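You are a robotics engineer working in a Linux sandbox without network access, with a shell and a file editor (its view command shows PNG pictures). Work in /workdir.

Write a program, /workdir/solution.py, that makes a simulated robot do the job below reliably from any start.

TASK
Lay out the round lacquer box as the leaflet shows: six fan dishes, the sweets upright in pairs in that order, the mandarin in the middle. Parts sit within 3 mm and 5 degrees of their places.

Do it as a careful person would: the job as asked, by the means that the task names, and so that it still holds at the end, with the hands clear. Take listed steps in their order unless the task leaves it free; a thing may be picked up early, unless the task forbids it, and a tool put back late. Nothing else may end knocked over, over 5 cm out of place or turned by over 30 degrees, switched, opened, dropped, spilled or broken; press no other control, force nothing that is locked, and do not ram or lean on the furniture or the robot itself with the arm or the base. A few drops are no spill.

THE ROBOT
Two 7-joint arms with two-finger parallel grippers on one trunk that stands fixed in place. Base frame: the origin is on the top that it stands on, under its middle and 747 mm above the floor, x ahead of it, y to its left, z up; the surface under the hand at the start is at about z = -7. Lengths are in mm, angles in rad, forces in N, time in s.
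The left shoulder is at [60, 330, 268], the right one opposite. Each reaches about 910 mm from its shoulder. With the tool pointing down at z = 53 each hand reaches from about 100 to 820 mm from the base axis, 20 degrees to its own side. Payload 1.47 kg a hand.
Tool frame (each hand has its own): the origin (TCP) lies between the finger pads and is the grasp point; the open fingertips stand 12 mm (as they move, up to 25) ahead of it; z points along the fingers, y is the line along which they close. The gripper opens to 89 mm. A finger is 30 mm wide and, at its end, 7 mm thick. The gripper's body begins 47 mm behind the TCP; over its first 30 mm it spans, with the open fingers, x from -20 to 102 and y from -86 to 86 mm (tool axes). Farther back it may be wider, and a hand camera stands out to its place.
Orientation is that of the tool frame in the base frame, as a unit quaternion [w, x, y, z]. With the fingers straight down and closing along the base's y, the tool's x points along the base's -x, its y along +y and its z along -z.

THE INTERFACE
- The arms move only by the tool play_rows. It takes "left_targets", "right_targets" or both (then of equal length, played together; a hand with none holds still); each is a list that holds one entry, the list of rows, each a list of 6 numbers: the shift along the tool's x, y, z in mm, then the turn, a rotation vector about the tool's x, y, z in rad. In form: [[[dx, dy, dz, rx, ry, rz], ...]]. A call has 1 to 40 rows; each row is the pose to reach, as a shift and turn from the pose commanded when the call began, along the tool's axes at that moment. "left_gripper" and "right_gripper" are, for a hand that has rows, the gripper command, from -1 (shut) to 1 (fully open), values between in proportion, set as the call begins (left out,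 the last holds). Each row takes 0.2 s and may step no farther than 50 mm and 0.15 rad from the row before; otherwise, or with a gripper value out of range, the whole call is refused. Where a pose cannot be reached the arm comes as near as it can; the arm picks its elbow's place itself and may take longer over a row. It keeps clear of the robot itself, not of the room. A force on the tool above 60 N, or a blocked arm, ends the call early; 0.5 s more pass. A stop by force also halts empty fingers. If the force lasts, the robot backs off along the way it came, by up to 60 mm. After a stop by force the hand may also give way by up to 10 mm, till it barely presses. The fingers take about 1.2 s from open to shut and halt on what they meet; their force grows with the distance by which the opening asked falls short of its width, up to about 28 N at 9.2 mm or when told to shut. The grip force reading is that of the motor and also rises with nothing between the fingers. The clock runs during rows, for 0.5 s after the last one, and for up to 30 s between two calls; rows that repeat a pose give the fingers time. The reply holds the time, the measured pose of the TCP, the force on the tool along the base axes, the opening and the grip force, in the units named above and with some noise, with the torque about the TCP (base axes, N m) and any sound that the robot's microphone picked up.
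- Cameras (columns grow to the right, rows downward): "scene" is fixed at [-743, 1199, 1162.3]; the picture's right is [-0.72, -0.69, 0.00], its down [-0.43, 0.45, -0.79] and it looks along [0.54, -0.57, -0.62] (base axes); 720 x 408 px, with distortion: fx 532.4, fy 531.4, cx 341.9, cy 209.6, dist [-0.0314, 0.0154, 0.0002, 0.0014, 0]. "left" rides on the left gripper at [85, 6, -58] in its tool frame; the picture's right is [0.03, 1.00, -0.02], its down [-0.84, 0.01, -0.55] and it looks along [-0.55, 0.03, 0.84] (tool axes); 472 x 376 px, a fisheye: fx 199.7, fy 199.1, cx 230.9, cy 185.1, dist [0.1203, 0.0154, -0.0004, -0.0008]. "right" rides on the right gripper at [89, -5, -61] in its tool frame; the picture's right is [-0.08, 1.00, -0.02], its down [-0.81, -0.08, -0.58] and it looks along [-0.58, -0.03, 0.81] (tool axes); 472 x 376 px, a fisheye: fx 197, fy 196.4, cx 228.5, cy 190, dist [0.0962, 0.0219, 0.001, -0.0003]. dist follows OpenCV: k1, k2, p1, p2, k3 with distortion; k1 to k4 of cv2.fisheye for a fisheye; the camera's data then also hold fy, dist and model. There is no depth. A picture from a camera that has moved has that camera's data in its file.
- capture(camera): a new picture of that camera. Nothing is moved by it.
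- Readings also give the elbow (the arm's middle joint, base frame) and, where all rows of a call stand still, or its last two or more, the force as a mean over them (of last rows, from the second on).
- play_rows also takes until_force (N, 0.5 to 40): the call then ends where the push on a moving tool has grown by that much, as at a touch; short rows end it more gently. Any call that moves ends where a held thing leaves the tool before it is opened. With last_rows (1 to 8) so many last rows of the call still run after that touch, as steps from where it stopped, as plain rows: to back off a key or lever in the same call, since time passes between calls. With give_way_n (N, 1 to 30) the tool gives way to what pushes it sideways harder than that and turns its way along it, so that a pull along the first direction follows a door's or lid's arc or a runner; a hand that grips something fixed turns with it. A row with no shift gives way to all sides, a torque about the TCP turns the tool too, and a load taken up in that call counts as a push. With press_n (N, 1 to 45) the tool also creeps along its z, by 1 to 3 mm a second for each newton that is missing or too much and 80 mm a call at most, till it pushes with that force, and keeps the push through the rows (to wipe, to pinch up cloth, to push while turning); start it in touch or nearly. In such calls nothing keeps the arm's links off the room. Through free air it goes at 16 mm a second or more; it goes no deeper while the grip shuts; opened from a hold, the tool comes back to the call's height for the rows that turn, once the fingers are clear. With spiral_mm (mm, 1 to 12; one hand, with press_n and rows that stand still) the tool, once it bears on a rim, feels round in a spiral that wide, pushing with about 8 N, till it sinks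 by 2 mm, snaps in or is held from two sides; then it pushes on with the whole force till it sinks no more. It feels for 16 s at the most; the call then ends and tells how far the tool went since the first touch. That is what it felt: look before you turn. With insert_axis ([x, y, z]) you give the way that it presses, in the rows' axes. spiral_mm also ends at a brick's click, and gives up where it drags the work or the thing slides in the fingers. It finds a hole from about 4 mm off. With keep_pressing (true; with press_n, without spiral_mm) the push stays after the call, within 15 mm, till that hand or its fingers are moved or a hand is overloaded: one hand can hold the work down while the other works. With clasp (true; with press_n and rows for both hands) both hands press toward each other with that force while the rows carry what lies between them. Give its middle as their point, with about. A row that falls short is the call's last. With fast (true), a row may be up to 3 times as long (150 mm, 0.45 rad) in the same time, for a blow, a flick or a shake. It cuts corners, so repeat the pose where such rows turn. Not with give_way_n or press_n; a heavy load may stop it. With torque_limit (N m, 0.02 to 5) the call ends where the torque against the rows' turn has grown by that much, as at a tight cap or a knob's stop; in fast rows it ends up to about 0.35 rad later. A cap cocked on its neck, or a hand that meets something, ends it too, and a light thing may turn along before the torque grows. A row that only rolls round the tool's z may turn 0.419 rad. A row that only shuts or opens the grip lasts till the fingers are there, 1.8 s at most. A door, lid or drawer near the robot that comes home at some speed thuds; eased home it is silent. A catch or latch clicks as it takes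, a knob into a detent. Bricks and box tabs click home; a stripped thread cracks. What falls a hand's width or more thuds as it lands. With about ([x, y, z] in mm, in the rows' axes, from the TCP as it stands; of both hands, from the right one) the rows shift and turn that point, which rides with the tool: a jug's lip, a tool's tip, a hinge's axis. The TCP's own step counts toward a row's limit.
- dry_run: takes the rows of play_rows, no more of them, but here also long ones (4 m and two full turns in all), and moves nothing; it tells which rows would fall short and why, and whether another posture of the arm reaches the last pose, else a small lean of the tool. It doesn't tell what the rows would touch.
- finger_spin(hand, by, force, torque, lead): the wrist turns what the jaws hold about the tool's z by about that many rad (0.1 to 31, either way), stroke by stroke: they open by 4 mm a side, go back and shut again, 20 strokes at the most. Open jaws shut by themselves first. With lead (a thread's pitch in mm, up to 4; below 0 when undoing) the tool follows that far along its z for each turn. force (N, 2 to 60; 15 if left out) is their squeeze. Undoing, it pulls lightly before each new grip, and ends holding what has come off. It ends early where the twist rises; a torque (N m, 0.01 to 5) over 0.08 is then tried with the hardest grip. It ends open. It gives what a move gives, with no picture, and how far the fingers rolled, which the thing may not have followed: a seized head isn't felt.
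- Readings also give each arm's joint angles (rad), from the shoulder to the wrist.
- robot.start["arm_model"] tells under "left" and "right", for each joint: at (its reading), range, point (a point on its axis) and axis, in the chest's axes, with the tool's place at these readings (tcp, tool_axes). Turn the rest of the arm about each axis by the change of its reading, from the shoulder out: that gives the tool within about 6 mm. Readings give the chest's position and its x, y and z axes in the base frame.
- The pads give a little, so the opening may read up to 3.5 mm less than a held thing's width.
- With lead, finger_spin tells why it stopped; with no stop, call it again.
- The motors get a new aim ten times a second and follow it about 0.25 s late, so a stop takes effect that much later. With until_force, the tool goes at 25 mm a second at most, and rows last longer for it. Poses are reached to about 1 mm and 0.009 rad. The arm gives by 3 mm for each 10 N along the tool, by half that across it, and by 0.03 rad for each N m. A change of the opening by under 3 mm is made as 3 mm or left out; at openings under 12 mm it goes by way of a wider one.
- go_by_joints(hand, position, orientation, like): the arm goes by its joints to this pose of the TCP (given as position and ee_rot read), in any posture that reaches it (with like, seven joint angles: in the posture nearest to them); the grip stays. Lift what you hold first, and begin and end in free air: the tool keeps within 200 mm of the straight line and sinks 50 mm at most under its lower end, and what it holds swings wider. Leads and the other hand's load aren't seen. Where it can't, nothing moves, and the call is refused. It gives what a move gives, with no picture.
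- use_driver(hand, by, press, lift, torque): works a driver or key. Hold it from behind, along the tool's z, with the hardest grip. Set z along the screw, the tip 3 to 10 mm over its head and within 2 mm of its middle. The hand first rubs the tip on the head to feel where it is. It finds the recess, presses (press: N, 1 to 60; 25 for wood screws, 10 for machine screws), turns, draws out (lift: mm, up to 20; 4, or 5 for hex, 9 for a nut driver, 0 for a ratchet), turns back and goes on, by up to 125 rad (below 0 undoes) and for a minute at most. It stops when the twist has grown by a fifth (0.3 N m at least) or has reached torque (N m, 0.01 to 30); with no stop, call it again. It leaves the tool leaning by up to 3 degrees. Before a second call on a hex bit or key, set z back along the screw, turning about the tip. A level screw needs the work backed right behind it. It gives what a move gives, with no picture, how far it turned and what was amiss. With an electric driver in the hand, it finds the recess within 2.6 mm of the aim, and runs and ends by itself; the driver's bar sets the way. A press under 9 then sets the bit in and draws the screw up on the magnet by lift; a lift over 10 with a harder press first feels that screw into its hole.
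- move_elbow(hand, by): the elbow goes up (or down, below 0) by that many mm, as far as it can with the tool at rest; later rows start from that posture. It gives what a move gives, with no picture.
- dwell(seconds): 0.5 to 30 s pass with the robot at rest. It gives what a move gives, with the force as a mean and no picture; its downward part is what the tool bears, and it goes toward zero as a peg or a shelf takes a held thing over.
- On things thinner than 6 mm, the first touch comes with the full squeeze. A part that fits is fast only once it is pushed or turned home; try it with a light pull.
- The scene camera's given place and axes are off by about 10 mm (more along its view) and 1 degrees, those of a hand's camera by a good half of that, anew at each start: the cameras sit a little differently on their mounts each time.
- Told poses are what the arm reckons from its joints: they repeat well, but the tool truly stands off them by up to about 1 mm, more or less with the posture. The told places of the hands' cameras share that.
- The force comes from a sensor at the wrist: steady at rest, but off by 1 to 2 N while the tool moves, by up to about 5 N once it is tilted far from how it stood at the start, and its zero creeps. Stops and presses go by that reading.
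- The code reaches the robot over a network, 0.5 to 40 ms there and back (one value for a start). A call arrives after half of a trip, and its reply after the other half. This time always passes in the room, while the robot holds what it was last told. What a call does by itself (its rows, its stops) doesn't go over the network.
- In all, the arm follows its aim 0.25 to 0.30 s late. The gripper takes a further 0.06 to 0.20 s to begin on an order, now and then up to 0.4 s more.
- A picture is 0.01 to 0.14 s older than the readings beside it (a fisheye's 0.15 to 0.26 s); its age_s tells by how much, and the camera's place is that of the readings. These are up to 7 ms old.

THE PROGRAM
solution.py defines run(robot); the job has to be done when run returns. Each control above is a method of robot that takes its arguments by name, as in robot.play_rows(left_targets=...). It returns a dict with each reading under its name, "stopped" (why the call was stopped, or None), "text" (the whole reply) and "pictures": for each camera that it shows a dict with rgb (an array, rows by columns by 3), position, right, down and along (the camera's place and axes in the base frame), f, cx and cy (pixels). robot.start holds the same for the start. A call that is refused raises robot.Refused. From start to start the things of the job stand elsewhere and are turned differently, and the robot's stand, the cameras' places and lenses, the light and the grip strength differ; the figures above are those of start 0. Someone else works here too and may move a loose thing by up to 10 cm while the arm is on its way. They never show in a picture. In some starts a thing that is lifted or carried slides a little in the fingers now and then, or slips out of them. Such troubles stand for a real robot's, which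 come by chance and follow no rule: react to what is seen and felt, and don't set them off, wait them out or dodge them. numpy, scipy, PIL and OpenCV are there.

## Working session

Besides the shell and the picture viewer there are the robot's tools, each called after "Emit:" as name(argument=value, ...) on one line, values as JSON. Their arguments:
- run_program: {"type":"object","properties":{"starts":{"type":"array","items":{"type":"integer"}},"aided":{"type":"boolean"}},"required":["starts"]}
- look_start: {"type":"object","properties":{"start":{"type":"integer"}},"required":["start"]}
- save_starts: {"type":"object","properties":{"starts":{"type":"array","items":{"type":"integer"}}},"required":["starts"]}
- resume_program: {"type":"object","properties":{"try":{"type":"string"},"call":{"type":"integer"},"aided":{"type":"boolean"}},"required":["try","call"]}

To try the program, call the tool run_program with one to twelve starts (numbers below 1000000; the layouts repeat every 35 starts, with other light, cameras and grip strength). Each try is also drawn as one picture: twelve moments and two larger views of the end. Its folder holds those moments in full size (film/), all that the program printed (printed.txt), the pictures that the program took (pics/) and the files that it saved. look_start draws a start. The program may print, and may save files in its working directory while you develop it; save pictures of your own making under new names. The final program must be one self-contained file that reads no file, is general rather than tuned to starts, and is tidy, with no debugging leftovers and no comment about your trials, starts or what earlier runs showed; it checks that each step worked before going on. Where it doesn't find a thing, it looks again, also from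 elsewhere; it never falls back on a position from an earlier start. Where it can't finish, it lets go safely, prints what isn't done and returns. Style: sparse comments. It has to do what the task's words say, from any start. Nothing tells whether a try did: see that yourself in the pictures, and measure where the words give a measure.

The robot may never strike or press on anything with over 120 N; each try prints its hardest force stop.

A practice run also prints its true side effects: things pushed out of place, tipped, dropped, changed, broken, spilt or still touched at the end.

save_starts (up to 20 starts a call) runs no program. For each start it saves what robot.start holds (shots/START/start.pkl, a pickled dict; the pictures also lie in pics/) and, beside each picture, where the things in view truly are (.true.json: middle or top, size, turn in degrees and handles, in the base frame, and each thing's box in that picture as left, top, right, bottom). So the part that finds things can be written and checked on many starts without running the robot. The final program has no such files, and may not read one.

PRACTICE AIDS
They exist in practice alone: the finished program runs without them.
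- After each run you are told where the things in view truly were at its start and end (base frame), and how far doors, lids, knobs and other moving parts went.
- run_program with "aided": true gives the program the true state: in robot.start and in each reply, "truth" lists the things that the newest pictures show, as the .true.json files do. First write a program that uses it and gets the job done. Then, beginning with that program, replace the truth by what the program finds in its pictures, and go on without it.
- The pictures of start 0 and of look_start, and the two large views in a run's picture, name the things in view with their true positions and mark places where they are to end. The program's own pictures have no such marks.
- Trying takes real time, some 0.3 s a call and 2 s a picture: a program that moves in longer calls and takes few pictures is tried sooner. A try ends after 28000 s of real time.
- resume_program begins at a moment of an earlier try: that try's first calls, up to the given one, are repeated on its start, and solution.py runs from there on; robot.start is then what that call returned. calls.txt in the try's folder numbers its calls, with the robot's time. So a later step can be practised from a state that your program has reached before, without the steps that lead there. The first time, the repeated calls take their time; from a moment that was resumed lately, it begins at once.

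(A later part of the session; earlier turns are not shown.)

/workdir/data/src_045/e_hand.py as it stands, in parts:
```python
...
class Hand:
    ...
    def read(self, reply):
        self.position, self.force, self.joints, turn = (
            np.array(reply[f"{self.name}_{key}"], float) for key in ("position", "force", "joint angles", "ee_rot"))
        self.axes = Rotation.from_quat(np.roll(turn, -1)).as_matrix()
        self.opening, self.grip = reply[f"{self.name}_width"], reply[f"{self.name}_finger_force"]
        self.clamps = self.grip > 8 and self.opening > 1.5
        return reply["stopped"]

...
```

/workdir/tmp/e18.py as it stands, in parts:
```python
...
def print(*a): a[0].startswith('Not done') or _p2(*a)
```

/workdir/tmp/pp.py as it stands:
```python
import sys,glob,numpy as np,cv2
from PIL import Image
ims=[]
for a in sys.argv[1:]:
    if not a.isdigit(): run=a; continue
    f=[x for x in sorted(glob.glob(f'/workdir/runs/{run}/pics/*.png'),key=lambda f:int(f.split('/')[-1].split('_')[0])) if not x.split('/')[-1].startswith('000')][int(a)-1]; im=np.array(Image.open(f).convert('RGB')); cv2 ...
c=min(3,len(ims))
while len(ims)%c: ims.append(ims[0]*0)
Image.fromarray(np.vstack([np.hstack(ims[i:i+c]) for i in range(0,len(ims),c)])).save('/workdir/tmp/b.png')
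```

View /workdir/runs/045_start1006/film.png

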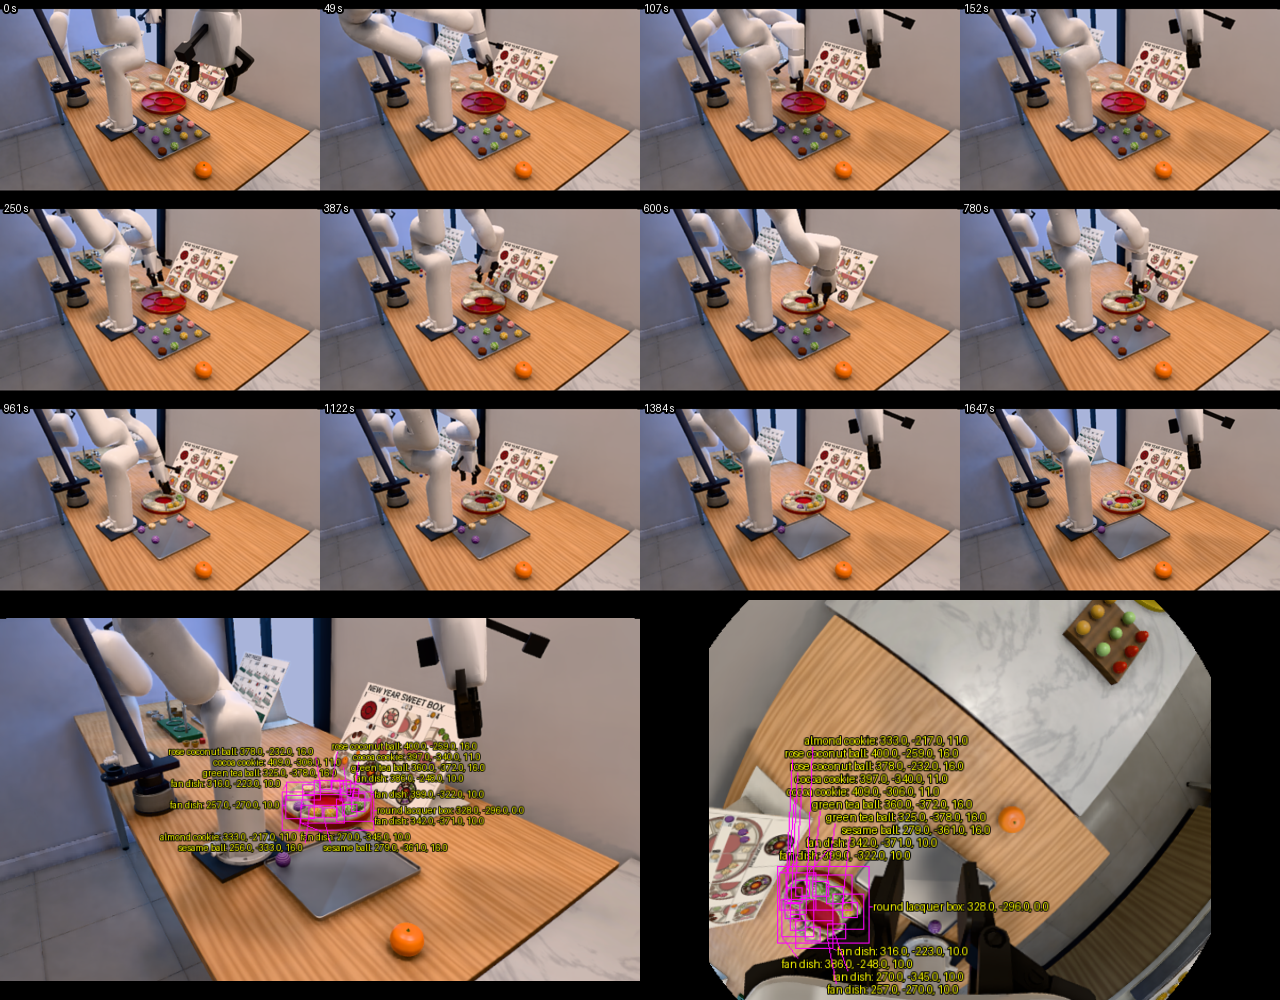

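```bash
cd /workdir && cat src/g_plan.py
```

```text
TILTS, BACK_TILTS = (0.0, 0.2, 0.35, 0.5, 0.65, 0.85), (-0.3, -0.45)
ROLLING_TILTS = (-0.45, -0.25, 0.0, 0.3, 0.6, 0.85, 1.05)
HOVER, CARRY = 60.0, 47.0
COST_LIMIT = 14.0
CRAMPED, VERY_CRAMPED = 3.0, 9.0


@dataclass(frozen=True, eq=False)
class Grasp:
    """How a part sits in the hand: its foot from the TCP and its yaw, both against the tool's yaw."""
    tilt: float
    offset: np.ndarray
    turn: float
    width: float
    tight: float
    loose: float
    cost: float

    def poses(self, hand, at, yaws):
        return hand.poses(at - turned(self.offset, yaws), yaws, self.tilt)

    def held(self, thing, tcp, yaw):
        return replace(thing, at=tcp + turned(self.offset, yaw), yaw=yaw + self.turn)


@dataclass(eq=False)
class Move:
    cost: float
    hand: Hand
    thing: Thing
    grasp: Grasp
    opening: float
    pick: np.ndarray
    target: Thing
    put: np.ndarray
    is_push: bool = False
    rolled: Grasp = None

    def end_near(self, pose):
        return min(self.pick, self.put, key=lambda end: span(end - pose))


def tilt_cost(tilt):
    return 2 * tilt + 10 * excess(tilt - 0.6)


def round_grasps(thing):
    """Sweets are held near one end of the pads, which keeps the fingers off the side wall of their dish."""
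    shape, scale = thing.shape, thing.scale
    width = shape.width * scale
    tight, loose = width - shape.squeeze, width + (8 if shape is MANDARIN else 1.3)
    for tilt in TILTS:
        for along in (0,) if shape is MANDARIN and tilt < 0.3 else (-9,) if tilt else (-8, 8):
            edge, rib = np.array([[along, 0, 0], [-RIB_HALF, 0, -RIB_START]] + tip_ahead(tight) * UP) @ tool_axes(0, tilt).T
            height = shape.grip_height * scale
            if shape is not MANDARIN:
                height = min(height, (DISH_HEIGHT - DISH_FLOOR) * scale - rib[2] + edge[2])
            yield Grasp(tilt, edge - height * UP, 0.0, width, tight, loose, tilt_cost(tilt))


def push_grasps(ball):
    """A ball against one pad, which stays above the rim of the dish."""
    width = BALL_AT_RIM * ball.scale
    for tilt, opening, side in product(TILTS, (width + 8, 70 * ball.scale, FULLY_OPEN), (-1, 1)):
        for along in (-11.5,) if tilt else (-8, 0, 8):
            points = [[along, side * (opening - width) / 2, 0], [-PLATE_HALF, 0, 0]] + tip_ahead(opening) * UP
            middle, low = points @ tool_axes(0, tilt).T
            offset = np.r_[middle[:2], low[2] - 0.5 - (DISH_HEIGHT - DISH_FLOOR) * ball.scale]
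            yield Grasp(tilt, offset, -side * np.pi / 2, opening, opening, opening, tilt_cost(tilt) + abs(along) / 30)


def drag_grasps(cookie, opening=13.0):
    """A cookie under the fingertips, which press on it lightly."""
    for tilt, turn in product(TILTS, np.radians(np.arange(0, 360, 30))):
        touch = tool_axes(0, tilt) @ [-PLATE_HALF if tilt else 0, 0, tip_ahead(opening)]
        yield Grasp(tilt, touch - (COOKIE.height * cookie.scale - 1.7) * UP, turn, opening, opening, opening, tilt_cost(tilt))


def tip_grasps(sweet, along, depth, tilts, width=None):
    """A fallen sweet at the very tips, which reach to `depth` below its middle; it stays there as the hand leans."""
    width = width or np.sqrt((sweet.shape.width * sweet.scale) ** 2 - 4 * min(depth, 0) ** 2)
    tight = width - sweet.shape.squeeze - (0.4 if depth > 0 else 0.7)
    return [Grasp(tilt, tool_axes(0, tilt) @ [along, 0, tip_ahead(tight) - depth] + sweet.at - sweet.middle, 0.0,
                  width, tight, width + 8, excess(-depth) / 3) for tilt in tilts]


def fallen_holds(sweet):
    """Yaws with their grasps: about its middle, or else by what stands above the rim of a dish."""
    yaws = bearing(sweet.up) + np.radians(np.arange(0, 360, 15))
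    slant, is_ball = np.abs(unit(yaws + np.pi / 2) @ sweet.up), sweet.shape is BALL
    for along, depth in product((-8, 4), (2, -3)):
        yield yaws[slant < (0.72 if is_ball else 0.4)], tip_grasps(sweet, along, depth, ROLLING_TILTS)
    depth = np.clip(sweet.middle[2] - (BOX_FLOOR + DISH_HEIGHT) * sweet.scale - 0.8, -8, 2)
    for along in (-11, 11):
        if is_ball:
            yield yaws[slant < 0.72], tip_grasps(sweet, along, depth, [0.0])
        elif slant.max() > 0.9:
            yield yaws[slant > 0.99 * slant.max()], tip_grasps(sweet, along / 2, depth - 1, [0.0], COOKIE.height * sweet.scale + 1)


def dish_grasps(dish, to_box):
    """Across the dish, or else by one wall; on the way to the box, only by what will stand above it."""
    scale, deep = dish.scale, 9.0 if to_box else 13.0
    holds = [([-1.1, 0, DISH_HEIGHT], 0.0, 60.7, deep, 0.0)]
    holds += [(RIM_POINTS[k], bearing(RIM_NORMALS[k]), 5.0, depth, 3.5 if to_box else 2.0)
              for k, depth in ((7, deep), (15, deep), (23, deep), (54, 12.0), (73, 12.0))]
    for (point, closing, width, depth, cost), tilt in product(holds, TILTS if to_box else TILTS + BACK_TILTS):
        slope, way = max(np.tan(abs(tilt)), 1e-6), np.copysign(1, tilt)
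        to_middle = (scale * depth * slope - min(30 * np.cos(tilt), scale * depth / slope)) / 2
        on_rim = tool_axes(0, tilt) @ [-way * PLATE_HALF, 0, tip_ahead(scale * width - 2)] + [way * to_middle, 0, scale * depth]
        point = dish.tip(dish.at + scale * turned(point, dish.yaw)) - dish.at
        for turn in (np.pi / 2 - closing, -np.pi / 2 - closing):
            yield Grasp(tilt, on_rim - turned(point, turn - dish.yaw), turn, scale * width, scale * width - 10,
                        scale * width + 7, cost + 3 * abs(tilt) + 15 * excess(slope - depth / 30))


def shortfall(gaps, wanted, leeway):
    return (excess(wanted - gaps.min(-1)) / leeway) ** 2


def stretch(hand, at):
    """How far a place is outside the ring in which a hand can take any roll."""
    return excess(np.abs(span(at - hand.base) - 440) - 190) / 15


def finger_points(opening):
    return np.concatenate(gripper_parts(opening)[:2])


def cheapest(moves):
    return min((move.cost for move in moves), default=np.inf)


def dearer(moves, by):
    return [replace(move, cost=move.cost + by) for move in moves]


class Planner:
    """Chooses hand, grasp, place and route by one cost: strain on the arm and nearness to anything."""

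    def __init__(self, scene, hands):
        self.scene, self.hands = scene, hands
        self.failed = []
        self.cramp_limit = VERY_CRAMPED

    def risk(self, hand, poses, opening, bodies=()):
        bulk = hand.carried(poses, hand_bulk(opening))
        return (hand.strain(poses) + shortfall(stand_gap(bulk, hand.side), 16, 6) + shortfall(bulk[..., 2], 25, 4)
                + shortfall(nearest_gap(bodies, bulk, 10.0), 10, 3) + shortfall(self.scene.room.gap(bulk), 20, 9))

    def finger_risk(self, hand, poses, opening, bodies, wanted, leeway):
        fingers = hand.carried(poses, finger_points(opening))
        gaps = np.minimum(nearest_gap(bodies, fingers, wanted), stand_gap(fingers))
        return shortfall(gaps, wanted, leeway) + shortfall(gaps, 0, 0.25) + shortfall(span(fingers - hand.base), 88, 4)

    @staticmethod
    def misgiving(hand, poses, failed, breadth=1.0):
        """A cost for poses like those that have already failed."""
        return sum(weight * np.exp(-(((poses - pose) / [20, 20, 60, 0.3, 0.1] / breadth) ** 2).sum(-1))
                   for other, pose, weight in failed if other is hand)

    def route(self, hand, start, goal, opening, level, load=None, without=None):
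        """Waypoints to a goal, at least as high as `level`, turning where there is room to."""
        a, b = hand.to_polar(start), hand.to_polar(goal)
        routes = []
        for lift in (0, 35, 80, 160, 230):
            up, over = (at_height(end, max(end[2], min(level + lift, HIGH))) for end in (a, b))
            routes.append([up, up, over, over])
            for share in (0.0, 0.5, 1.0):
                radius, azimuth = a[:2] + share * (b[:2] - a[:2])
                for via, lean in product((np.clip(radius, 280, 560), 260, 380, 500), (1, 0) if max(a[4], b[4]) > 0.4 else (1,)):
                    routes.append([up, *(np.r_[via, azimuth, end[2:4], lean * end[4]] for end in (up, over)), over])
        routes = hand.from_polar(np.array([[a, *route, b] for route in routes]))
        points = finger_points(opening)[::8] if load is None else load
        bodies = self.scene.bodies(start[:3], without, 2000)
        lengths = hand.effort(routes[:, :-1], routes[:, 1:]).sum(1) / 20
        lengths += excess(routes[:, 1, 2] - level) / (300 if load is None else 80)

        def risk(poses):
            low = hand.carried(poses, points)
            gaps = np.minimum(nearest_gap(bodies, low, 5.0), stand_gap(low, hand.side) - 5)
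            return self.risk(hand, poses, opening) + shortfall(gaps, 5, 1.5) + shortfall(self.scene.room.gap(low), 10, 6)

        at_ends = risk(np.array([start, goal]))
        best, choice = np.inf, 0
        for index in np.argsort(lengths, kind="stable"):
            if lengths[index] < best:
                poses = hand.between(routes[index, :-1], routes[index, 1:], np.linspace(0, 1, 13)[1:]).reshape(-1, 5)
                excused = [cost * (span(poses - end) < 25) for cost, end in zip(at_ends, (start, goal))]
                cost = lengths[index] + excess(risk(poses) - np.maximum(*excused)).max()
                best, choice = min((best, choice), (cost, index))
        return list(routes[choice, 1:])

    def carry_route(self, hand, thing, grasp, start, put):
        level = max(CARRY * thing.scale, thing.at[2] + 15) + 15 * thing.tipped - grasp.offset[2]
        outline = RIM_POINTS[::3] * [1, 1, 0] if thing.kind == "dish" else thing.shape.radius * CIRCLE[::6]
        load = (grasp.offset + thing.scale * turned(outline, grasp.turn)) @ tool_axes(0, grasp.tilt)
        start = at_height(start, max(level, start[2]))
        return [start] + self.route(hand, start, at_height(put, level), grasp.width, level, load, thing)

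    def stands(self, hand, ideal):
        """Poses beside some ideal ones from which to take a picture, and their costs."""
        shifts = np.concatenate([np.zeros((1, 3))] + [reach * CIRCLE[::9] for reach in (35, 80, 140, 210)])
        poses = ideal[:, None] + np.pad(shifts, ((0, 0), (0, 2)))
        costs = self.risk(hand, poses, FULLY_OPEN) + stretch(hand, poses[..., :3]) / 4 + span(shifts) / 60
        costs += shortfall(self.scene.room.gap(hand.carried(poses, lattice([-15, 15], [-50, 0, 50], [20]).reshape(-1, 3))), 10, 6)
        return poses.reshape(-1, 5), costs.ravel()

    def viewpoints(self, hand, at, height, turn):
        """Poses from which the hand's camera looks down on a place, past the fingers, and their costs."""
        yaws = turn + np.linspace(0, 2 * np.pi, 12, endpoint=False)
        ideal = hand.poses(at * [1, 1, 0] + height * UP - tool_axes(yaws, 0.3) @ hand.mount[0], yaws, 0.3)
        poses, costs = self.stands(hand, ideal)
        sights = normalised(at - hand.carried(poses, hand.mount[0][None])[:, 0])
        low_in_picture = (sights * (hand.frame(poses) @ hand.mount[1][:, 1])).sum(1)
        return poses, costs + (excess(low_in_picture + 0.1) / 0.06) ** 2

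    def picks(self, hand, thing, grasp, yaws):
        """The poses at which a part can be taken, with the best opening for each and its cost."""
        poses, bodies = grasp.poses(hand, thing.at, yaws), self.scene.bodies(thing.at, thing)
        openings = grasp.width + np.array([14, 8, 3])
        costs = np.array([self.finger_risk(hand, poses, opening, bodies, wanted, 1.2) + cost
                          for opening, wanted, cost in zip(openings, (3.0, 2.5, 0.5), (0, 0.4, 4))])
        cost = (costs.min(0) + self.finger_risk(hand, poses, grasp.width, bodies, 0.0, 1.0)
                + self.risk(hand, poses, openings[0], bodies) + self.misgiving(hand, poses, self.failed))
        return poses, openings[costs.argmin(0)], cost

    def puts(self, hand, thing, grasp, target):
        """The poses at which a part can be let go, and their costs."""
        bodies = self.scene.bodies(target.at, thing)
        if target.place and thing.kind != "dish":
            flips = [0, np.pi] if grasp.tilt else [np.pi * (grasp.offset[0] < 0)]
            flip, askew, inward, aside = lattice(flips, np.radians(np.arange(-16, 17, 4)), np.arange(0.5, 3.1, 0.5),
                                                 [0.4, 1.2]).reshape(-1, 4).T
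            to_wall = target.yaw + target.place[1] * np.pi / 2
            at = target.at - inward[:, None] * unit(target.yaw) - aside[:, None] * unit(to_wall)
            poses = grasp.poses(hand, at, to_wall + askew + flip)
            rib = tool_axes(0, grasp.tilt)[2] @ [-RIB_HALF, 0, tip_ahead(grasp.tight) - RIB_START]
            poses = at_height(poses, target.at[2] + (DISH_HEIGHT - DISH_FLOOR) * thing.scale - rib)
            cost = (self.finger_risk(hand, raised(poses, 2.5), grasp.tight, bodies, 2.5, 1.0) + 0.1 * inward ** 2
                    + self.finger_risk(hand, raised(poses, 1.5), grasp.loose, bodies, 1.0, 1.0) + 0.3 * aside ** 2)
        else:
            yaws = np.array([target.yaw - grasp.turn]) if target.place else np.radians(np.arange(0, 360, 30))
            poses = grasp.poses(hand, target.at, yaws)
            cost = self.finger_risk(hand, poses, grasp.loose, bodies, 1.0, 0.8)
        return poses, cost + self.risk(hand, poses, grasp.loose, bodies) + self.misgiving(hand, poses, self.failed)

    def push_poses(self, hand, sweet, grasp, target, yaws):
        """Where pushes begin and end, and how far from its target each leaves the sweet."""
        ways = unit(yaws + grasp.turn)
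        ends = sweet.at + excess(ways @ (target.at - sweet.at))[..., None] * ways
        starts = sweet.at - (2.0 if grasp.width > sweet.extent else 0.6) * ways
        return grasp.poses(hand, starts, yaws), grasp.poses(hand, ends, yaws), span(ends - target.at)

    def pushes(self, sweet, target):
        """Ways to slide a sweet nearer to a place."""
        moves, bodies, error = [], self.scene.bodies(sweet.at, sweet, 150), target.at - sweet.at
        is_flat = sweet.shape is COOKIE and span(sweet.up) < 0.3
        for hand, grasp in product(self.hands, drag_grasps(sweet) if is_flat else push_grasps(sweet)):
            yaws = bearing(error) - grasp.turn + np.radians(np.arange(-56, 57, 7))
            starts, ends, rests = self.push_poses(hand, sweet, grasp, target, yaws)
            useful = (rests < span(error) - 0.4) & (hand.strain(starts) < COST_LIMIT)
            if useful.any():
                starts, ends = starts[useful], ends[useful]
                costs = (grasp.cost + 5 * rests[useful] / span(error) + self.risk(hand, starts, grasp.loose, bodies)
                         + self.misgiving(hand, starts, self.failed) + hand.effort(hand.pose, starts) / 40)
                for poses, leeway in ((starts, 0.8), (ends, 1.2)):
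                    costs += self.finger_risk(hand, raised(poses, 1.5), grasp.loose, bodies, 2.0, leeway)
                moves += [Move(cost, hand, sweet, grasp, grasp.loose, start, target, end, True)
                          for cost, start, end in zip(costs, starts, ends) if cost < COST_LIMIT]
        return moves

    def cramp(self, at):
        """How awkward a place is for both hands."""
        nearest = min(span(at - hand.base) for hand in self.hands)
        return min(stretch(hand, at) for hand in self.hands) + excess(200 - nearest) / 10

    def handy_turn(self, keys):
        """The turn of the box that brings the first of these places to hand, and the next ones if it can."""
        box = self.scene.box

        def cost(turn):
            cramps = np.array([self.cramp(replace(box, yaw=box.yaw + turn).place(key).at) for key in keys])
            later = np.minimum(cramps / self.cramp_limit, 1) @ 0.7 ** np.arange(len(keys))
            return 2 * cramps[0] + 3 * later + 0.4 * (abs(turn) + abs(box.yaw + turn - self.scene.first_yaw))

        return min(np.radians([k for k in range(-120, 121, 15) if abs(k) > 15]), key=cost)

    def arc(self, hand, dish, grasp, turn):
        """The poses by which a dish takes the box round with it."""
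        box, turns = self.scene.box, np.linspace(0, turn, int(abs(turn) / 0.3) + 2)
        way = grasp.poses(hand, box.at + turned(dish.at - box.at, turns), dish.yaw + turns - grasp.turn)
        way[:, 3] = np.unwrap(way[:, 3])
        return way

    def box_turns(self, turn):
        """Ways to turn the box where it stands, with a dish for a handle, by preference an empty one."""
        scene, moves = self.scene, []
        for hand, dish in product(self.hands, scene.dishes_in_box()):
            for grasp in (grasp for grasp in dish_grasps(dish, True) if grasp.width > 20):
                way = self.arc(hand, dish, grasp, turn)
                _, (opening,), (cost,) = self.picks(hand, dish, grasp, np.array([dish.yaw - grasp.turn]))
                cost += (self.risk(hand, way, opening) + self.misgiving(hand, way, self.failed))[1:].max()
                cost += grasp.cost + len(scene.parts(dish.at, dish, 35))
                moves.append(Move(cost, hand, dish, grasp, opening, way[0], replace(dish, yaw=dish.yaw + turn), way[-1], True))
        return [move for move in moves if move.cost < COST_LIMIT]

    def spare_places(self, thing, targets):
        """Free spots, on the table or for a sweet on the tray, from where some hand can go on to the box."""
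        scene, spots = self.scene, level_grid(0, step=12).reshape(-1, 3)
        room = {"dish": 75, "mandarin": 50}.get(thing.kind, 30)
        if thing.kind in SWEETS:
            gaps = np.where(scene.tray_gap(spots) < -30, scene.set_gap(spots, thing), 0)
        else:
            gaps = np.min([scene.set_gap(spots, thing), scene.tray_gap(spots), stand_gap(spots), scene.room.gap(spots)], 0)

        onward = np.min([stretch(hand, spots) + min(stretch(hand, target.at) for target in targets)
                         for hand in self.hands], 0)
        costs = onward + excess(room - gaps) + span(spots - thing.at) / 200 + 99 * (span(spots - thing.at) < 25)
        places = []
        while len(places) < 5 and gaps[costs.argmin()] > room - 6:
            spot = spots[costs.argmin()]
            places.append(replace(thing, at=spot + scene.floor(spot) * UP, place=None, up=UP))
            costs[span(spots - spot) < 50] = np.inf
        return places

    def moves(self, things, targets):
        """Ways to bring one of the parts to one of the targets."""
        moves = []
        for hand, thing in product(self.hands, things):
            is_dish = thing.kind == "dish"
            for grasp in dish_grasps(thing, targets[0].place) if is_dish else round_grasps(thing):
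                yaws = np.array([thing.yaw - grasp.turn]) if is_dish else np.radians(np.arange(0, 360, 7.5))
                yaws = yaws[hand.strain(grasp.poses(hand, thing.at, yaws)) < COST_LIMIT]
                if not len(yaws) or grasp.cost > COST_LIMIT:
                    continue
                picks, openings, pick_costs = self.picks(hand, thing, grasp, yaws)
                pick_costs += grasp.cost + hand.effort(hand.pose, picks) / 150 + span(thing.at - hand.base) / 1500
                for target in targets if pick_costs.min() < COST_LIMIT else []:
                    puts, put_costs = self.puts(hand, thing, grasp, target)
                    costs = pick_costs[:, None] + put_costs + hand.effort(picks[:, None], puts) / 80
                    moves += [Move(costs[k].min(), hand, thing, grasp, openings[k], picks[k], target, puts[costs[k].argmin()])
                              for k in np.argsort(costs.min(1))[:8]]
        return [move for move in moves if move.cost < COST_LIMIT]

    def plan(self, things, targets):
        """Moves to a target and, where these are all awkward, to a handier spot first."""
        moves = self.moves(things, targets)
        for thing in things if cheapest(moves) > 5 else []:
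            for spare in self.spare_places(thing, targets):
                onward = self.moves([spare], targets)
                moves += dearer(self.moves([thing], [spare]), cheapest(onward) + 1) if onward else []
        return moves

    def rolls(self, sweet, places):
        """Ways to set a tipped sweet down more upright, by leaning the hand that holds it."""
        moves, unavoidable = [], max(np.arccos(sweet.up[2]) - 1.5, 0.15)
        for hand, (yaws, grasps) in product(self.hands, fallen_holds(sweet)):
            ends = [min(((place, *put) for place in places for put in zip(*self.puts(hand, sweet, grasp, place))), key=lambda end: end[2])
                    for grasp in grasps]
            for grasp in grasps:
                picks, openings, pick_costs = self.picks(hand, sweet, grasp, yaws)
                pick_costs += shortfall(hand.carried(picks, finger_points(grasp.tight))[..., 2], self.scene.floor(sweet.at), 0.3)
                for rolled, (place, put, cost) in zip(grasps, ends):
                    lean = excess(np.arccos(0.999 * sweet.up @ hand.frame(picks) @ tool_axes(0, rolled.tilt)[2]) - unavoidable)
                    costs = grasp.cost + pick_costs + cost + np.minimum(8 * lean, 4 + lean)
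                    moves += [Move(costs[k], hand, sweet, grasp, openings[k], picks[k], place, put, rolled=rolled)
                              for k in np.argsort(costs)[:2] if costs[k] < COST_LIMIT]
        return moves

    def removals(self, thing):
        """Ways to bring a part to a free spot, however it lies."""
        places, is_sweet = self.spare_places(thing, [self.scene.box]), thing.kind in SWEETS
        moves = self.moves([thing], places) if places and not (is_sweet and thing.tipped) else []
        return moves + (dearer(self.rolls(thing, places), 3 * bool(moves)) if places and is_sweet and cheapest(moves) > 3 else [])

    def rescues(self, thing):
        """Ways to remove a fallen part, or else to slide it clear or to remove the sweets that hem it in."""
        scene, moves = self.scene, self.removals(thing)
        tries = sum(span(pose[:3] - thing.at) < 45 for _, pose, _ in self.failed)
        beside = [other for other in scene.parts(thing.at, thing, 45) if other.kind in SWEETS]
        if thing.kind == "dish":
            return sum((self.removals(other) for other in beside if other.at[2] > thing.at[2] - 4), []) or moves
        if thing.kind in SWEETS and cheapest(moves) + 2 * tries > 8:
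            spots = thing.middle + 7 * CIRCLE
            clearer = spots[nearest_gap(scene.bodies(thing.at, thing), spots).argmax()]
            moves = dearer(moves + dearer(self.pushes(thing, replace(thing, at=clearer)), 2 if tries % 2 else 8), 2 * tries)
            moves += dearer(sum(map(self.removals, beside), []), 11)
        return moves

    def approach(self, hand, goal):
        return self.route(hand, hand.pose, goal, hand.opening, min(goal[2], 90)) if self.scene.room else [goal]

    def whole_way(self, move):
        carry = [] if move.is_push else self.carry_route(move.hand, move.thing, move.grasp, move.pick, move.put)
        return self.approach(move.hand, raised(move.pick, HOVER)) + [move.pick] + carry + [move.put]
```

```bash
cd /workdir && python - <<'E'
import os,re,numpy as np,collections
R=collections.defaultdict(list)
for r in sorted(os.listdir('runs')):
    if not re.match(r'0(3|4)',r) or not os.path.exists(f'runs/{r}/notes.txt'): continue
    t=open(f'runs/{r}/notes.txt').read()
    if 'SABOT' in t: continue
    for m in re.finditer(r'PLAN (\w+) +(\w+) ([\d.]+) \[(.*?)\] (None|\(.*?\)) \[(.*?)\]',t):
        if float(m[3])>5.5:
            p=np.array(m[4].split(),float); q=np.array(m[6].split(),float); d=lambda p:min(np.hypot(p[0]-60,p[1]-s) for s in (330,-330))
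            R[int(r.split('start')[1])%35].append(f'{r[:3]}:{r.split("start")[1]} {m[1]} {m[2][0]} {float(m[3]):.1f} r{d(p):.0f} t{p[4]:.1f} ro{p[3]:.1f}>{"box" if m[5]!="None" else "spare"} r{d(q):.0f}')
for k in sorted(R): print(k,len(R[k]),'; '.join(R[k][-7:]))
E
G="PLAN|PRINT|dry" W=200 ./sb 043_start131 | tail -22 | cut -c1-200;  G="PLAN|PRINT|dry" W=200 ./sb 042_start93 | tail -22 | cut -c1-200
```

```text
1 2 043:106 green r 6.7 r136 t0.7 ro5.8>box r362; 044:141 green r 5.8 r129 t0.5 ro0.9>box r370
8 1 038:8 taro l 6.2 r167 t0.2 ro2.4>spare r167
10 1 043:115 dish l 6.4 r130 t-0.5 ro2.9>spare r251
16 9 042:86 manda r 6.1 r526 t0.5 ro2.3>box r430; 042:86 manda r 7.1 r518 t0.8 ro2.2>box r422; 042:86 manda r 6.5 r529 t0.7 ro2.3>box r426; 042:86 manda l 8.3 r532 t0.7 ro2.3>box r431; 042:86 manda r 6.8 r530 t0.8 ro2.5>box r422; 042:86 manda r 8.7 r535 t0.7 ro2.2>box r427; 042:86 manda r 8.8 r531 t0.8 ro2.2>box r421
18 1 034:18 almon r 8.5 r329 t0.0 ro3.7>box r338
19 2 042:89 dish r 5.7 r147 t-0.5 ro1.2>spare r338; 042:89 dish l 5.7 r165 t-0.3 ro2.3>spare r336
20 1 034:20 cocoa l 5.6 r445 t0.3 ro2.6>box r437
23 1 042:93 almon r 14.9 r168 t0.2 ro0.5>spare r252
25 3 034:25 sesam l 6.0 r129 t0.8 ro1.8>box r331; 035:25 almon r 5.9 r155 t0.7 ro6.0>spare r155; 035:25 almon r 5.6 r161 t0.8 ro6.0>spare r148
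26 5 034:26 dish r 10.9 r572 t0.0 ro4.5>spare r520; 034:26 dish r 10.4 r495 t0.5 ro4.9>box r133; 034:26 almon r 6.3 r129 t0.5 ro5.4>spare r251; 034:26 taro r 10.5 r111 t0.8 ro0.2>box r150; 043:131 taro r 17.5 r111 t0.8 ro0.2>spare r264
27 1 039:62 dish l 6.5 r123 t-0.5 ro3.5>spare r236
29 9 032:29 dish r 7.1 r130 t-0.5 ro3.1>spare r274; 039:64 dish r 7.3 r119 t-0.5 ro3.2>spare r266; 039:64 dish r 7.7 r132 t-0.5 ro3.3>spare r235; 044:169 dish r 6.9 r118 t-0.5 ro3.2>spare r266; 044:169 dish l 6.7 r108 t-0.5 ro5.1>spare r264; 044:169 dish r 7.0 r124 t-0.5 ro3.1>spare r235; 044:169 dish r 7.0 r127 t-0.5 ro3.1>spare r213
31 2 034:31 rose r 6.0 r120 t0.8 ro0.3>box r378; 039:66 rose r 6.8 r120 t0.8 ro0.5>box r392
33 1 043:138 cocoa r 13.2 r114 t0.8 ro0.1>box r449
87/p22 PLAN dish 0.38 [209 -72 34 4. 0.] (2,) [398 -268 42 4.9 0.]
110/p25 PLAN dish 0.39 [427 -126 34 4.2 0.] (1,) [388 -344 41 4.1 0.]
151/p28 PLAN dish 0.42 [241 151 34 5.2 0.] (4,) [262 -251 40 5.3 0.]
175/p31 PLAN dish 0.44 [380 67 34 2.5 0.] (3,) [331 -221 41 4.2 0.]
200/p34 PLAN dish 0.56 [340 -64 34 4. 0.] (0,) [321 -375 41 3.2 0.]
223/p37 PLAN dish 1.22 [532 -9.8 36 4.5 0.2] (5,) [257 -332 43 5.2 0.2]
250/p40 PLAN sesam 0.81 [193 -559 38 4.7 0.] (0, -1) [312 -374 44 3.2 0.]
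295/p45 PLAN sesam 1.27 [237 -582 38 2.9 0.] (0, 1) [330 -375 44 3.3 0.]
340/p50 PLAN green 1.02 [120 -575 38 5.8 0.] (1, -1) [386 -349 44 4.1 0.]
385/p55 PLAN green 1.80 [155 -497 39 1.1 0.2] (1, 1) [398 -329 45 1.1 0.2]
446/p62 PLAN cocoa 1.96 [217 -500 37 1.7 0.] (2, -1) [400 -271 44 1.8 0.]
489/p67 PLAN cocoa 4.17 [70 -571 38 0.3 0.3] (2, 1) [388 -248 46 1.9 0.3]
542/p72 PLAN rose 1.00 [259 -463 38 2.8 0.] (3, -1) [341 -220 44 2.6 0.]
584/p77 PLAN rose 1.43 [258 -530 38 4.1 0.] (3, 1) [323 -218 45 5.9 0.]
631/p82 PLAN almon 3.10 [197 -435 38 5.2 0.3] (4, -1) [273 -240 46 0.4 0.3]
694/p87 PLAN almon 3.48 [138 -435 37 5.1 0.7] (4, 1) [257 -261 45 0.9 0.7]
743/p92 PLAN taro 1.54 [92 -505 39 5.8 0.2] (5, 1) [264 -344 45 5.3 0.2]
792/p97 PLAN taro 17 [97 -434 37 0.2 0.8] None [199 -554 37 0.5 0.8]
827/p99 PLAN taro 2.90 [190 -545 39 1.8 0.5] (5, -1) [250 -311 46 1.6 0.5]
877/p104 PLAN manda 0.49 [102 -725 39 3. 0.] () [327 -297 46 0.4 0.]
211/p39 PLAN dish 0.47 [282 71 34 2.3 0.] (3,) [275 -197 42 4.8 0.]
240/p42 PLAN dish 0.65 [472 2.5 34 1.3 0.] (0,) [344 -346 41 0.5 0.]
274/p44 PRINT the dish does not go into its place
307/p51 PLAN dish 0.55 [473 -2.6 34 4.4 0.] (0,) [344 -344 41 3.6 0.]
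332/p54 PLAN dish 1.40 [503 127 36 2.2 0.2] (5,) [261 -337 43 5.7 0.2]
362/p57 PLAN sesam 0.91 [281 -557 39 5. 0.] (0, -1) [331 -350 46 3.5 0.]
408/p62 PLAN sesam 0.72 [300 -505 39 4.4 0.] (0, 1) [349 -342 45 3.7 0.]
451/p67 PLAN green 0.86 [319 -626 39 4.6 0.] (1, -1) [388 -290 45 4.4 0.]
494/p72 PLAN green 0.93 [355 -630 39 4.6 0.] (1, 1) [390 -270 45 4.5 0.]
501/p74 PRINT the green tea ball is not where it was
527/p81 PLAN green 0.83 [282 -608 39 5.5 0.] (1, 1) [390 -270 45 4.5 0.]
572/p86 PLAN cocoa 1.51 [354 -497 37 5.2 0.] (2, 1) [349 -200 44 5.3 0.]
616/p91 PLAN cocoa 1.58 [139 -632 37 4.7 0.] (2, -1) [366 -212 45 5.2 0.]
653/p95 PRINT the fingers met something beside the cocoa cookie
691/p104 PLAN rose 1.02 [145 -558 39 4.6 0.] (3, 1) [267 -199 46 3.1 0.]
737/p109 PLAN rose 0.90 [229 -579 39 5.3 0.] (3, -1) [287 -190 45 2.9 0.]
793/p116 PLAN almon 1.98 [210 -620 38 4. 0.2] (4, -1) [230 -246 46 0.9 0.2]
838/p121 PLAN almon 14 [120 -487 38 0.5 0.2] None [208 -534 38 0.4 0.2]
866/p123 PLAN almon 3.08 [218 -532 37 1.6 0.7] (4, 1) [226 -270 46 1.3 0.7]
911/p128 PLAN taro 1.49 [228 -487 40 6. 0.2] (5, 1) [271 -344 46 5.8 0.2]
958/p133 PLAN taro 2.43 [343 -545 40 5.9 0.5] (5, -1) [247 -328 47 5.2 0.5]
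1009/p138 PLAN manda 0.62 [537 -667 39 1.4 0.] () [309 -270 47 1.9 0.]
```

```bash
cd /workdir && tail -n 130 runs/045_start1003/calls.txt | head -40 | cut -c1-200; grep -n "def stand_gap" -A22 src/a_shapes.py; grep -n "def gripper_parts" -A28 src/a_shapes.py
```

```text
858 1341.3 s dry_run
859 1341.3 s dry_run
860 1342.8 s play_rows
861 1344.2 s play_rows
862 1344.2 s capture
863 1345.6 s play_rows
864 1347.2 s play_rows
865 1351.7 s play_rows
866 1353.1 s play_rows
867 1355.0 s play_rows
868 1356.8 s play_rows
869 1358.3 s play_rows
870 1358.3 s dry_run
871 1360.1 s play_rows
872 1360.1 s capture
873 1364.6 s play_rows
874 1369.5 s play_rows
875 1370.4 s go_by_joints
876 1371.8 s play_rows
877 1372.7 s dry_run
878 1372.7 s dry_run
879 1375.7 s play_rows
880 1377.6 s play_rows
881 1377.6 s capture
882 1379.9 s play_rows
883 1384.6 s play_rows
884 1385.9 s play_rows
885 1386.9 s play_rows
886 1388.6 s play_rows
887 1390.4 s play_rows
888 1392.1 s play_rows
889 1393.8 s play_rows
890 1395.6 s play_rows
891 1397.3 s play_rows
892 1397.3 s capture
893 1398.9 s play_rows
894 1400.0 s play_rows
895 1401.0 s play_rows
896 1402.9 s play_rows
897 1404.5 s play_rows
265:def stand_gap(points, side=0):
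266-    """Distance from the arms' columns and foot plates, the mast, and the shoulder of the arm not on `side`."""
267-    x, y, z = np.moveaxis(points, -1, 0)
268-    column = np.hypot(x - 60, np.abs(y) - 330) - 62 - (y * side < 0) * np.clip(z - 130, 0, 48)
269-    plate = np.maximum(np.maximum(np.abs(x - 55) - 87, np.abs(np.abs(y) - 330) - 65), z - 10)
270-    return np.minimum(np.minimum(column, plate), np.hypot(x, y) - 52)
271-
272-
273-def tip_ahead(opening):
274-    """How far the fingertips stand ahead of the TCP; the fingers swing on 55 mm links."""
275-    return np.sqrt(55.0 ** 2 - (opening / 2 - 8.95) ** 2) - 30.0
276-
277-
278-def gripper_parts(opening):
279-    """The gripper as convex clouds of points in the tool frame: both fingers, their links, the body."""
280-    tip, half = tip_ahead(opening), opening / 2
281-    ends, faces = [-PLATE_HALF, PLATE_HALF], [half, half + PLATE_THICK]
282-    finger = [lattice(np.linspace(*ends, 17), faces, [tip]),
283-              lattice(ends, np.linspace(*faces, 4), tip - np.array([0, 2, 4, 6, 8, 11, 15, 20, 28, 40])),
284-              lattice(np.linspace(-RIB_HALF, RIB_HALF, 5), half + np.linspace(9, RIB_THICK, 3), [tip - RIB_START]),
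285-              lattice([-RIB_HALF, 0, RIB_HALF], [half + RIB_THICK], tip - np.array([14, 20, 30, 40]))]
286-    link = [lattice([-17, 17], [half - 2, half + 22], [tip - 40]), lattice([-17, 17], [15, 62], [-65, -80])]
287-    body = [lattice([-20, 22], np.linspace(-55, 55, 7), [-47, -77])]
278:def gripper_parts(opening):
279-    """The gripper as convex clouds of points in the tool frame: both fingers, their links, the body."""
280-    tip, half = tip_ahead(opening), opening / 2
281-    ends, faces = [-PLATE_HALF, PLATE_HALF], [half, half + PLATE_THICK]
282-    finger = [lattice(np.linspace(*ends, 17), faces, [tip]),
283-              lattice(ends, np.linspace(*faces, 4), tip - np.array([0, 2, 4, 6, 8, 11, 15, 20, 28, 40])),
284-              lattice(np.linspace(-RIB_HALF, RIB_HALF, 5), half + np.linspace(9, RIB_THICK, 3), [tip - RIB_START]),
285-              lattice([-RIB_HALF, 0, RIB_HALF], [half + RIB_THICK], tip - np.array([14, 20, 30, 40]))]
286-    link = [lattice([-17, 17], [half - 2, half + 22], [tip - 40]), lattice([-17, 17], [15, 62], [-65, -80])]
287-    body = [lattice([-20, 22], np.linspace(-55, 55, 7), [-47, -77])]
288-    finger, link, body = (np.concatenate([grid.reshape(-1, 3) for grid in part]) for part in (finger, link, body))
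289-    return [finger, finger * [1, -1, 1], link, link * [1, -1, 1], body]
290-
291-
292-def hand_bulk(opening):
293-    """Points on all of the hand but its fingers, with the camera and the wrist."""
294-    knuckles = lattice([-20, 20], np.array([-1, 1]) * (62 + 0.27 * opening), [-47, -77])
295-    camera = lattice([45, 68, 102], [-25, 0, 25], [-47, -75])
296-    wrist = 52 * CIRCLE[::6] + np.array([-95, -150, -210, -270])[:, None, None] * UP
297-    return np.concatenate([part.reshape(-1, 3) for part in gripper_parts(opening)[2:] + [knuckles, camera, wrist]])
298-
299-
```

```bash
cd /workdir && grep -l "Planner(" tmp/*.py | xargs ls -t | head; f=$(grep -l "Planner(" tmp/*.py | xargs ls -t | head -1); cat $f | head -30; grep -n "class Room" -A48 src/d_find.py; grep -n "class Tray" -A28 src/a_shapes.py; grep -n "^BALL\|^COOKIE\|^MANDARIN" -A1 src/a_shapes.py;  grep -n "class Shape" -A16 src/a_shapes.py
```

```text
tmp/u19.py
tmp/p0.py
tmp/p.py
exec(open('/workdir/tmp/t9.py').read().split("if __name__")[0])
from multiprocessing import Pool
st=pickle.load(open('/workdir/shots/1/start.pkl','rb'))
def work(name):
    cv2.setNumThreads(1); D=dataset(name); out=[]
    N=[l for l in open(f'/workdir/runs/{name}/notes.txt') if 'CONFIRM' in l]
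    for e,l in zip(D.confirm,N):
        if e.was.kind=='dish' or ' True ' not in l or '(' in l.split('lean')[0] or len(out)>=7: continue
        S=scene(e)
        if not S.in_box(e.was.at): continue
        n=len(S.things); S.confirm(e.v,e.was,e.eye); drop(e.v)
        if len(S.things)==n: out.append(f'{name} {e.n} rejected'); continue
        t=S.things[-1]; H=[Hand(types.SimpleNamespace(start=st),k) for k in ('right','left')]; P=Planner(S,H); t0=time.time()
        M=sorted(P.removals(t),key=lambda m:m.cost); seen={}
        for m in M: seen.setdefault((round(m.grasp.width/t.scale,1)),m)
        out.append(f"{name[9:]}p{e.n} {t.kind[:4]} lean{np.degrees(np.arccos(t.up[2])):.0f} z{t.middle[2]/t.scale:.1f} {time.time()-t0:.0f}s: "+' | '.join(f"w{w} c{m.cost:.1f} t{m.grasp.tilt}>{m.rolled and m.rolled.tilt}" for w,m in seen.items()))
    return out
if __name__=='__main__':
    with Pool(2) as p: print('\n'.join(sum(p.map(work,runs(*sys.argv[1:]),1),[])))
123:class Room:
124-    """Distances from whatever else stands about. Space is free where a view sees table or set through it."""
125-    STEP, TOP = 8.0, 296.0
126-
127-    def __init__(self, views, covered):
128-        table = level_grid(0)
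129-        (woods, wood), covered = wood_seen(views, table), covered(table, 12)
130-        ground = largest_patch((wood > 0.5) | covered)
131-        grid = level_grid(0, step=self.STEP)[:, :, None] + np.arange(0, self.TOP, self.STEP)[:, None] * UP
132-        taken = grid[..., 2] < on_map(height_limit(ground), grid)
133-        for view, wood in zip(views, woods):
134-            bare = (wood & ground | covered) & view.sees(table)
135-            behind = view.position + (grid - view.position) * view.position[2] / (view.position[2] - grid[..., 2:])
136-            taken &= on_map(bare.astype(np.float32), behind) < 0.8
137-        self.field = self.STEP * (ndimage.distance_transform_edt(~taken) - ndimage.distance_transform_edt(taken))
138-
139-    def gap(self, points):
140-        cells = (points - np.r_[TABLE_LOW, 0]).reshape(-1, 3).T / self.STEP
141-        gap = ndimage.map_coordinates(self.field, cells, order=1, mode="nearest").reshape(points.shape[:-1])
142-        return np.maximum(gap, points[..., 2] - self.TOP)
143-
144-
145-def find_dishes(views, scale, covered, wanted):
146-    """Fan-shaped white patches with wood or known things all round them, where `wanted` holds; best first."""
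147-    grid = level_grid(0.6 * DISH_HEIGHT * scale)
148-    colours, trusts = map(np.array, zip(*(against_wood(view, grid) for view in views)))
149-    whites = np.clip((colours[..., 1] - colours[..., 0]) / 0.16, 0, 1) * (colours[..., 0] < 0.1)
150-    maps = np.array([np.where(colours[..., 2] > -0.45, whites, 0.2), np.clip(unlike_wood(colours) / 0.1 - 0.3, 0, 1)])
151-    white, other = ((maps * trusts ** 1.5).sum(1) + 1e-4) / ((trusts ** 1.5).sum(0) + 3e-4) * ~covered(grid)
152-    yaws, scores = np.radians(np.arange(0, 360, 6)), []
153-    for yaw in yaws:
154-        distance = dish_distance(turned(patch(24) * CELL / scale, -yaw))
155-        scores.append(mean_over(white, np.clip(-distance - 1, 0, 4)) - mean_over(other, np.clip(distance, 0, 4) * excess(26 - distance)))
156-    scores, dishes = np.dstack(scores), []
157-    for cell in summits(scores.max(2) * wanted(grid), 12, 0.4)[:8]:
158-        near = tuple(slice(max(index - 5, 0), index + 6) for index in cell)
159-        by_yaw, fits = scores[near].max((0, 1)), []
160-        for k in np.flatnonzero((by_yaw == ndimage.maximum_filter(by_yaw, 7, mode="wrap")) & (by_yaw > by_yaw.max() - 0.1)):
161-            guess = Thing("dish", grid[near].reshape(-1, 3)[scores[near][..., k].argmax()] * [1, 1, 0], scale, yaws[k])
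162-            dish, share = fit_dish(best_views(views, guess.at), guess, reaches=(9, 6, 4, 3))
163-            fits.append(replace(dish if share > 0.3 else guess, belief=by_yaw[k] + 0.3 * share))
164-        dishes.append(max(fits, key=lambda dish: dish.belief))
165-    return sorted(dishes, key=lambda dish: -dish.belief)
166-
167-
168-def rim_spots(views, scale, around, reach, known):
169-    """Places at which the bright lines of a rim suggest a further dish, which may lie on other things."""
170-    yaws, found = np.radians(np.arange(0, 360, 6)), []
171-    rims = [excess(3 - np.abs(dish_distance(turned(patch(34) * 2 / scale, -yaw)) + DISH_WALL / 2)) for yaw in yaws]
243:class Tray:
244-    at: np.ndarray
245-    yaw: float
246-    scale: float
247-    half_size: np.ndarray
248-    extent = 200.0
249-
250-    def level_gap(self, points):
251-        return (np.abs(turned(points - self.at, -self.yaw)[..., :2]) - self.half_size).max(-1)
252-
253-    def distance(self, points):
254-        return np.maximum(np.abs(self.level_gap(points) + 3.5) - 3.5, points[..., 2] - TRAY_HEIGHT * self.scale)
255-
256-
257-def nearest_gap(bodies, points, cap=30.0):
258-    gap = np.full(points.shape[:-1], cap)
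259-    for body in bodies:
260-        near = span(points - body.at) < cap + body.extent
261-        gap[near] = np.minimum(gap[near], body.distance(points[near]))
262-    return gap
263-
264-
265-def stand_gap(points, side=0):
266-    """Distance from the arms' columns and foot plates, the mast, and the shoulder of the arm not on `side`."""
267-    x, y, z = np.moveaxis(points, -1, 0)
268-    column = np.hypot(x - 60, np.abs(y) - 330) - 62 - (y * side < 0) * np.clip(z - 130, 0, 48)
269-    plate = np.maximum(np.maximum(np.abs(x - 55) - 87, np.abs(np.abs(y) - 330) - 65), z - 10)
270-    return np.minimum(np.minimum(column, plate), np.hypot(x, y) - 52)
271-
126:BALL = Round(16.0, 27.3, 11.3, 16.0, 30.0, 10.5, 1.6)
127:COOKIE = Round(15.3, 16.4, 8.2, 2.5, 32.0, 8.6, 1.6)
128:MANDARIN = Round(26.5, 47.0, 23.5, 23.5, 53.0, 17.0, 4.0)
129:BALL_AT_RIM = 25.2
130-
```

```bash
cd /workdir && G="PLAN" ./sb 043_start138 | grep cocoa; python tmp/pp.py 042_start93 122 043_start131 98 043_start138 $(( $(G="PLAN" ./sb 043_start138 | grep "cocoa 13" | sed -E 's/.*\/p([0-9]+) .*/\1/') + 1 ))
```

```text
447/p66 PLAN cocoa 2.01 [242 -321 37 3.4 0.] (2, 1) [368 29 46 3.1 0.]
503/p71 PLAN cocoa 13 [158 -273 36 0.1 0.8] (2, -1) [381 16 47 1.3 0.8]
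```

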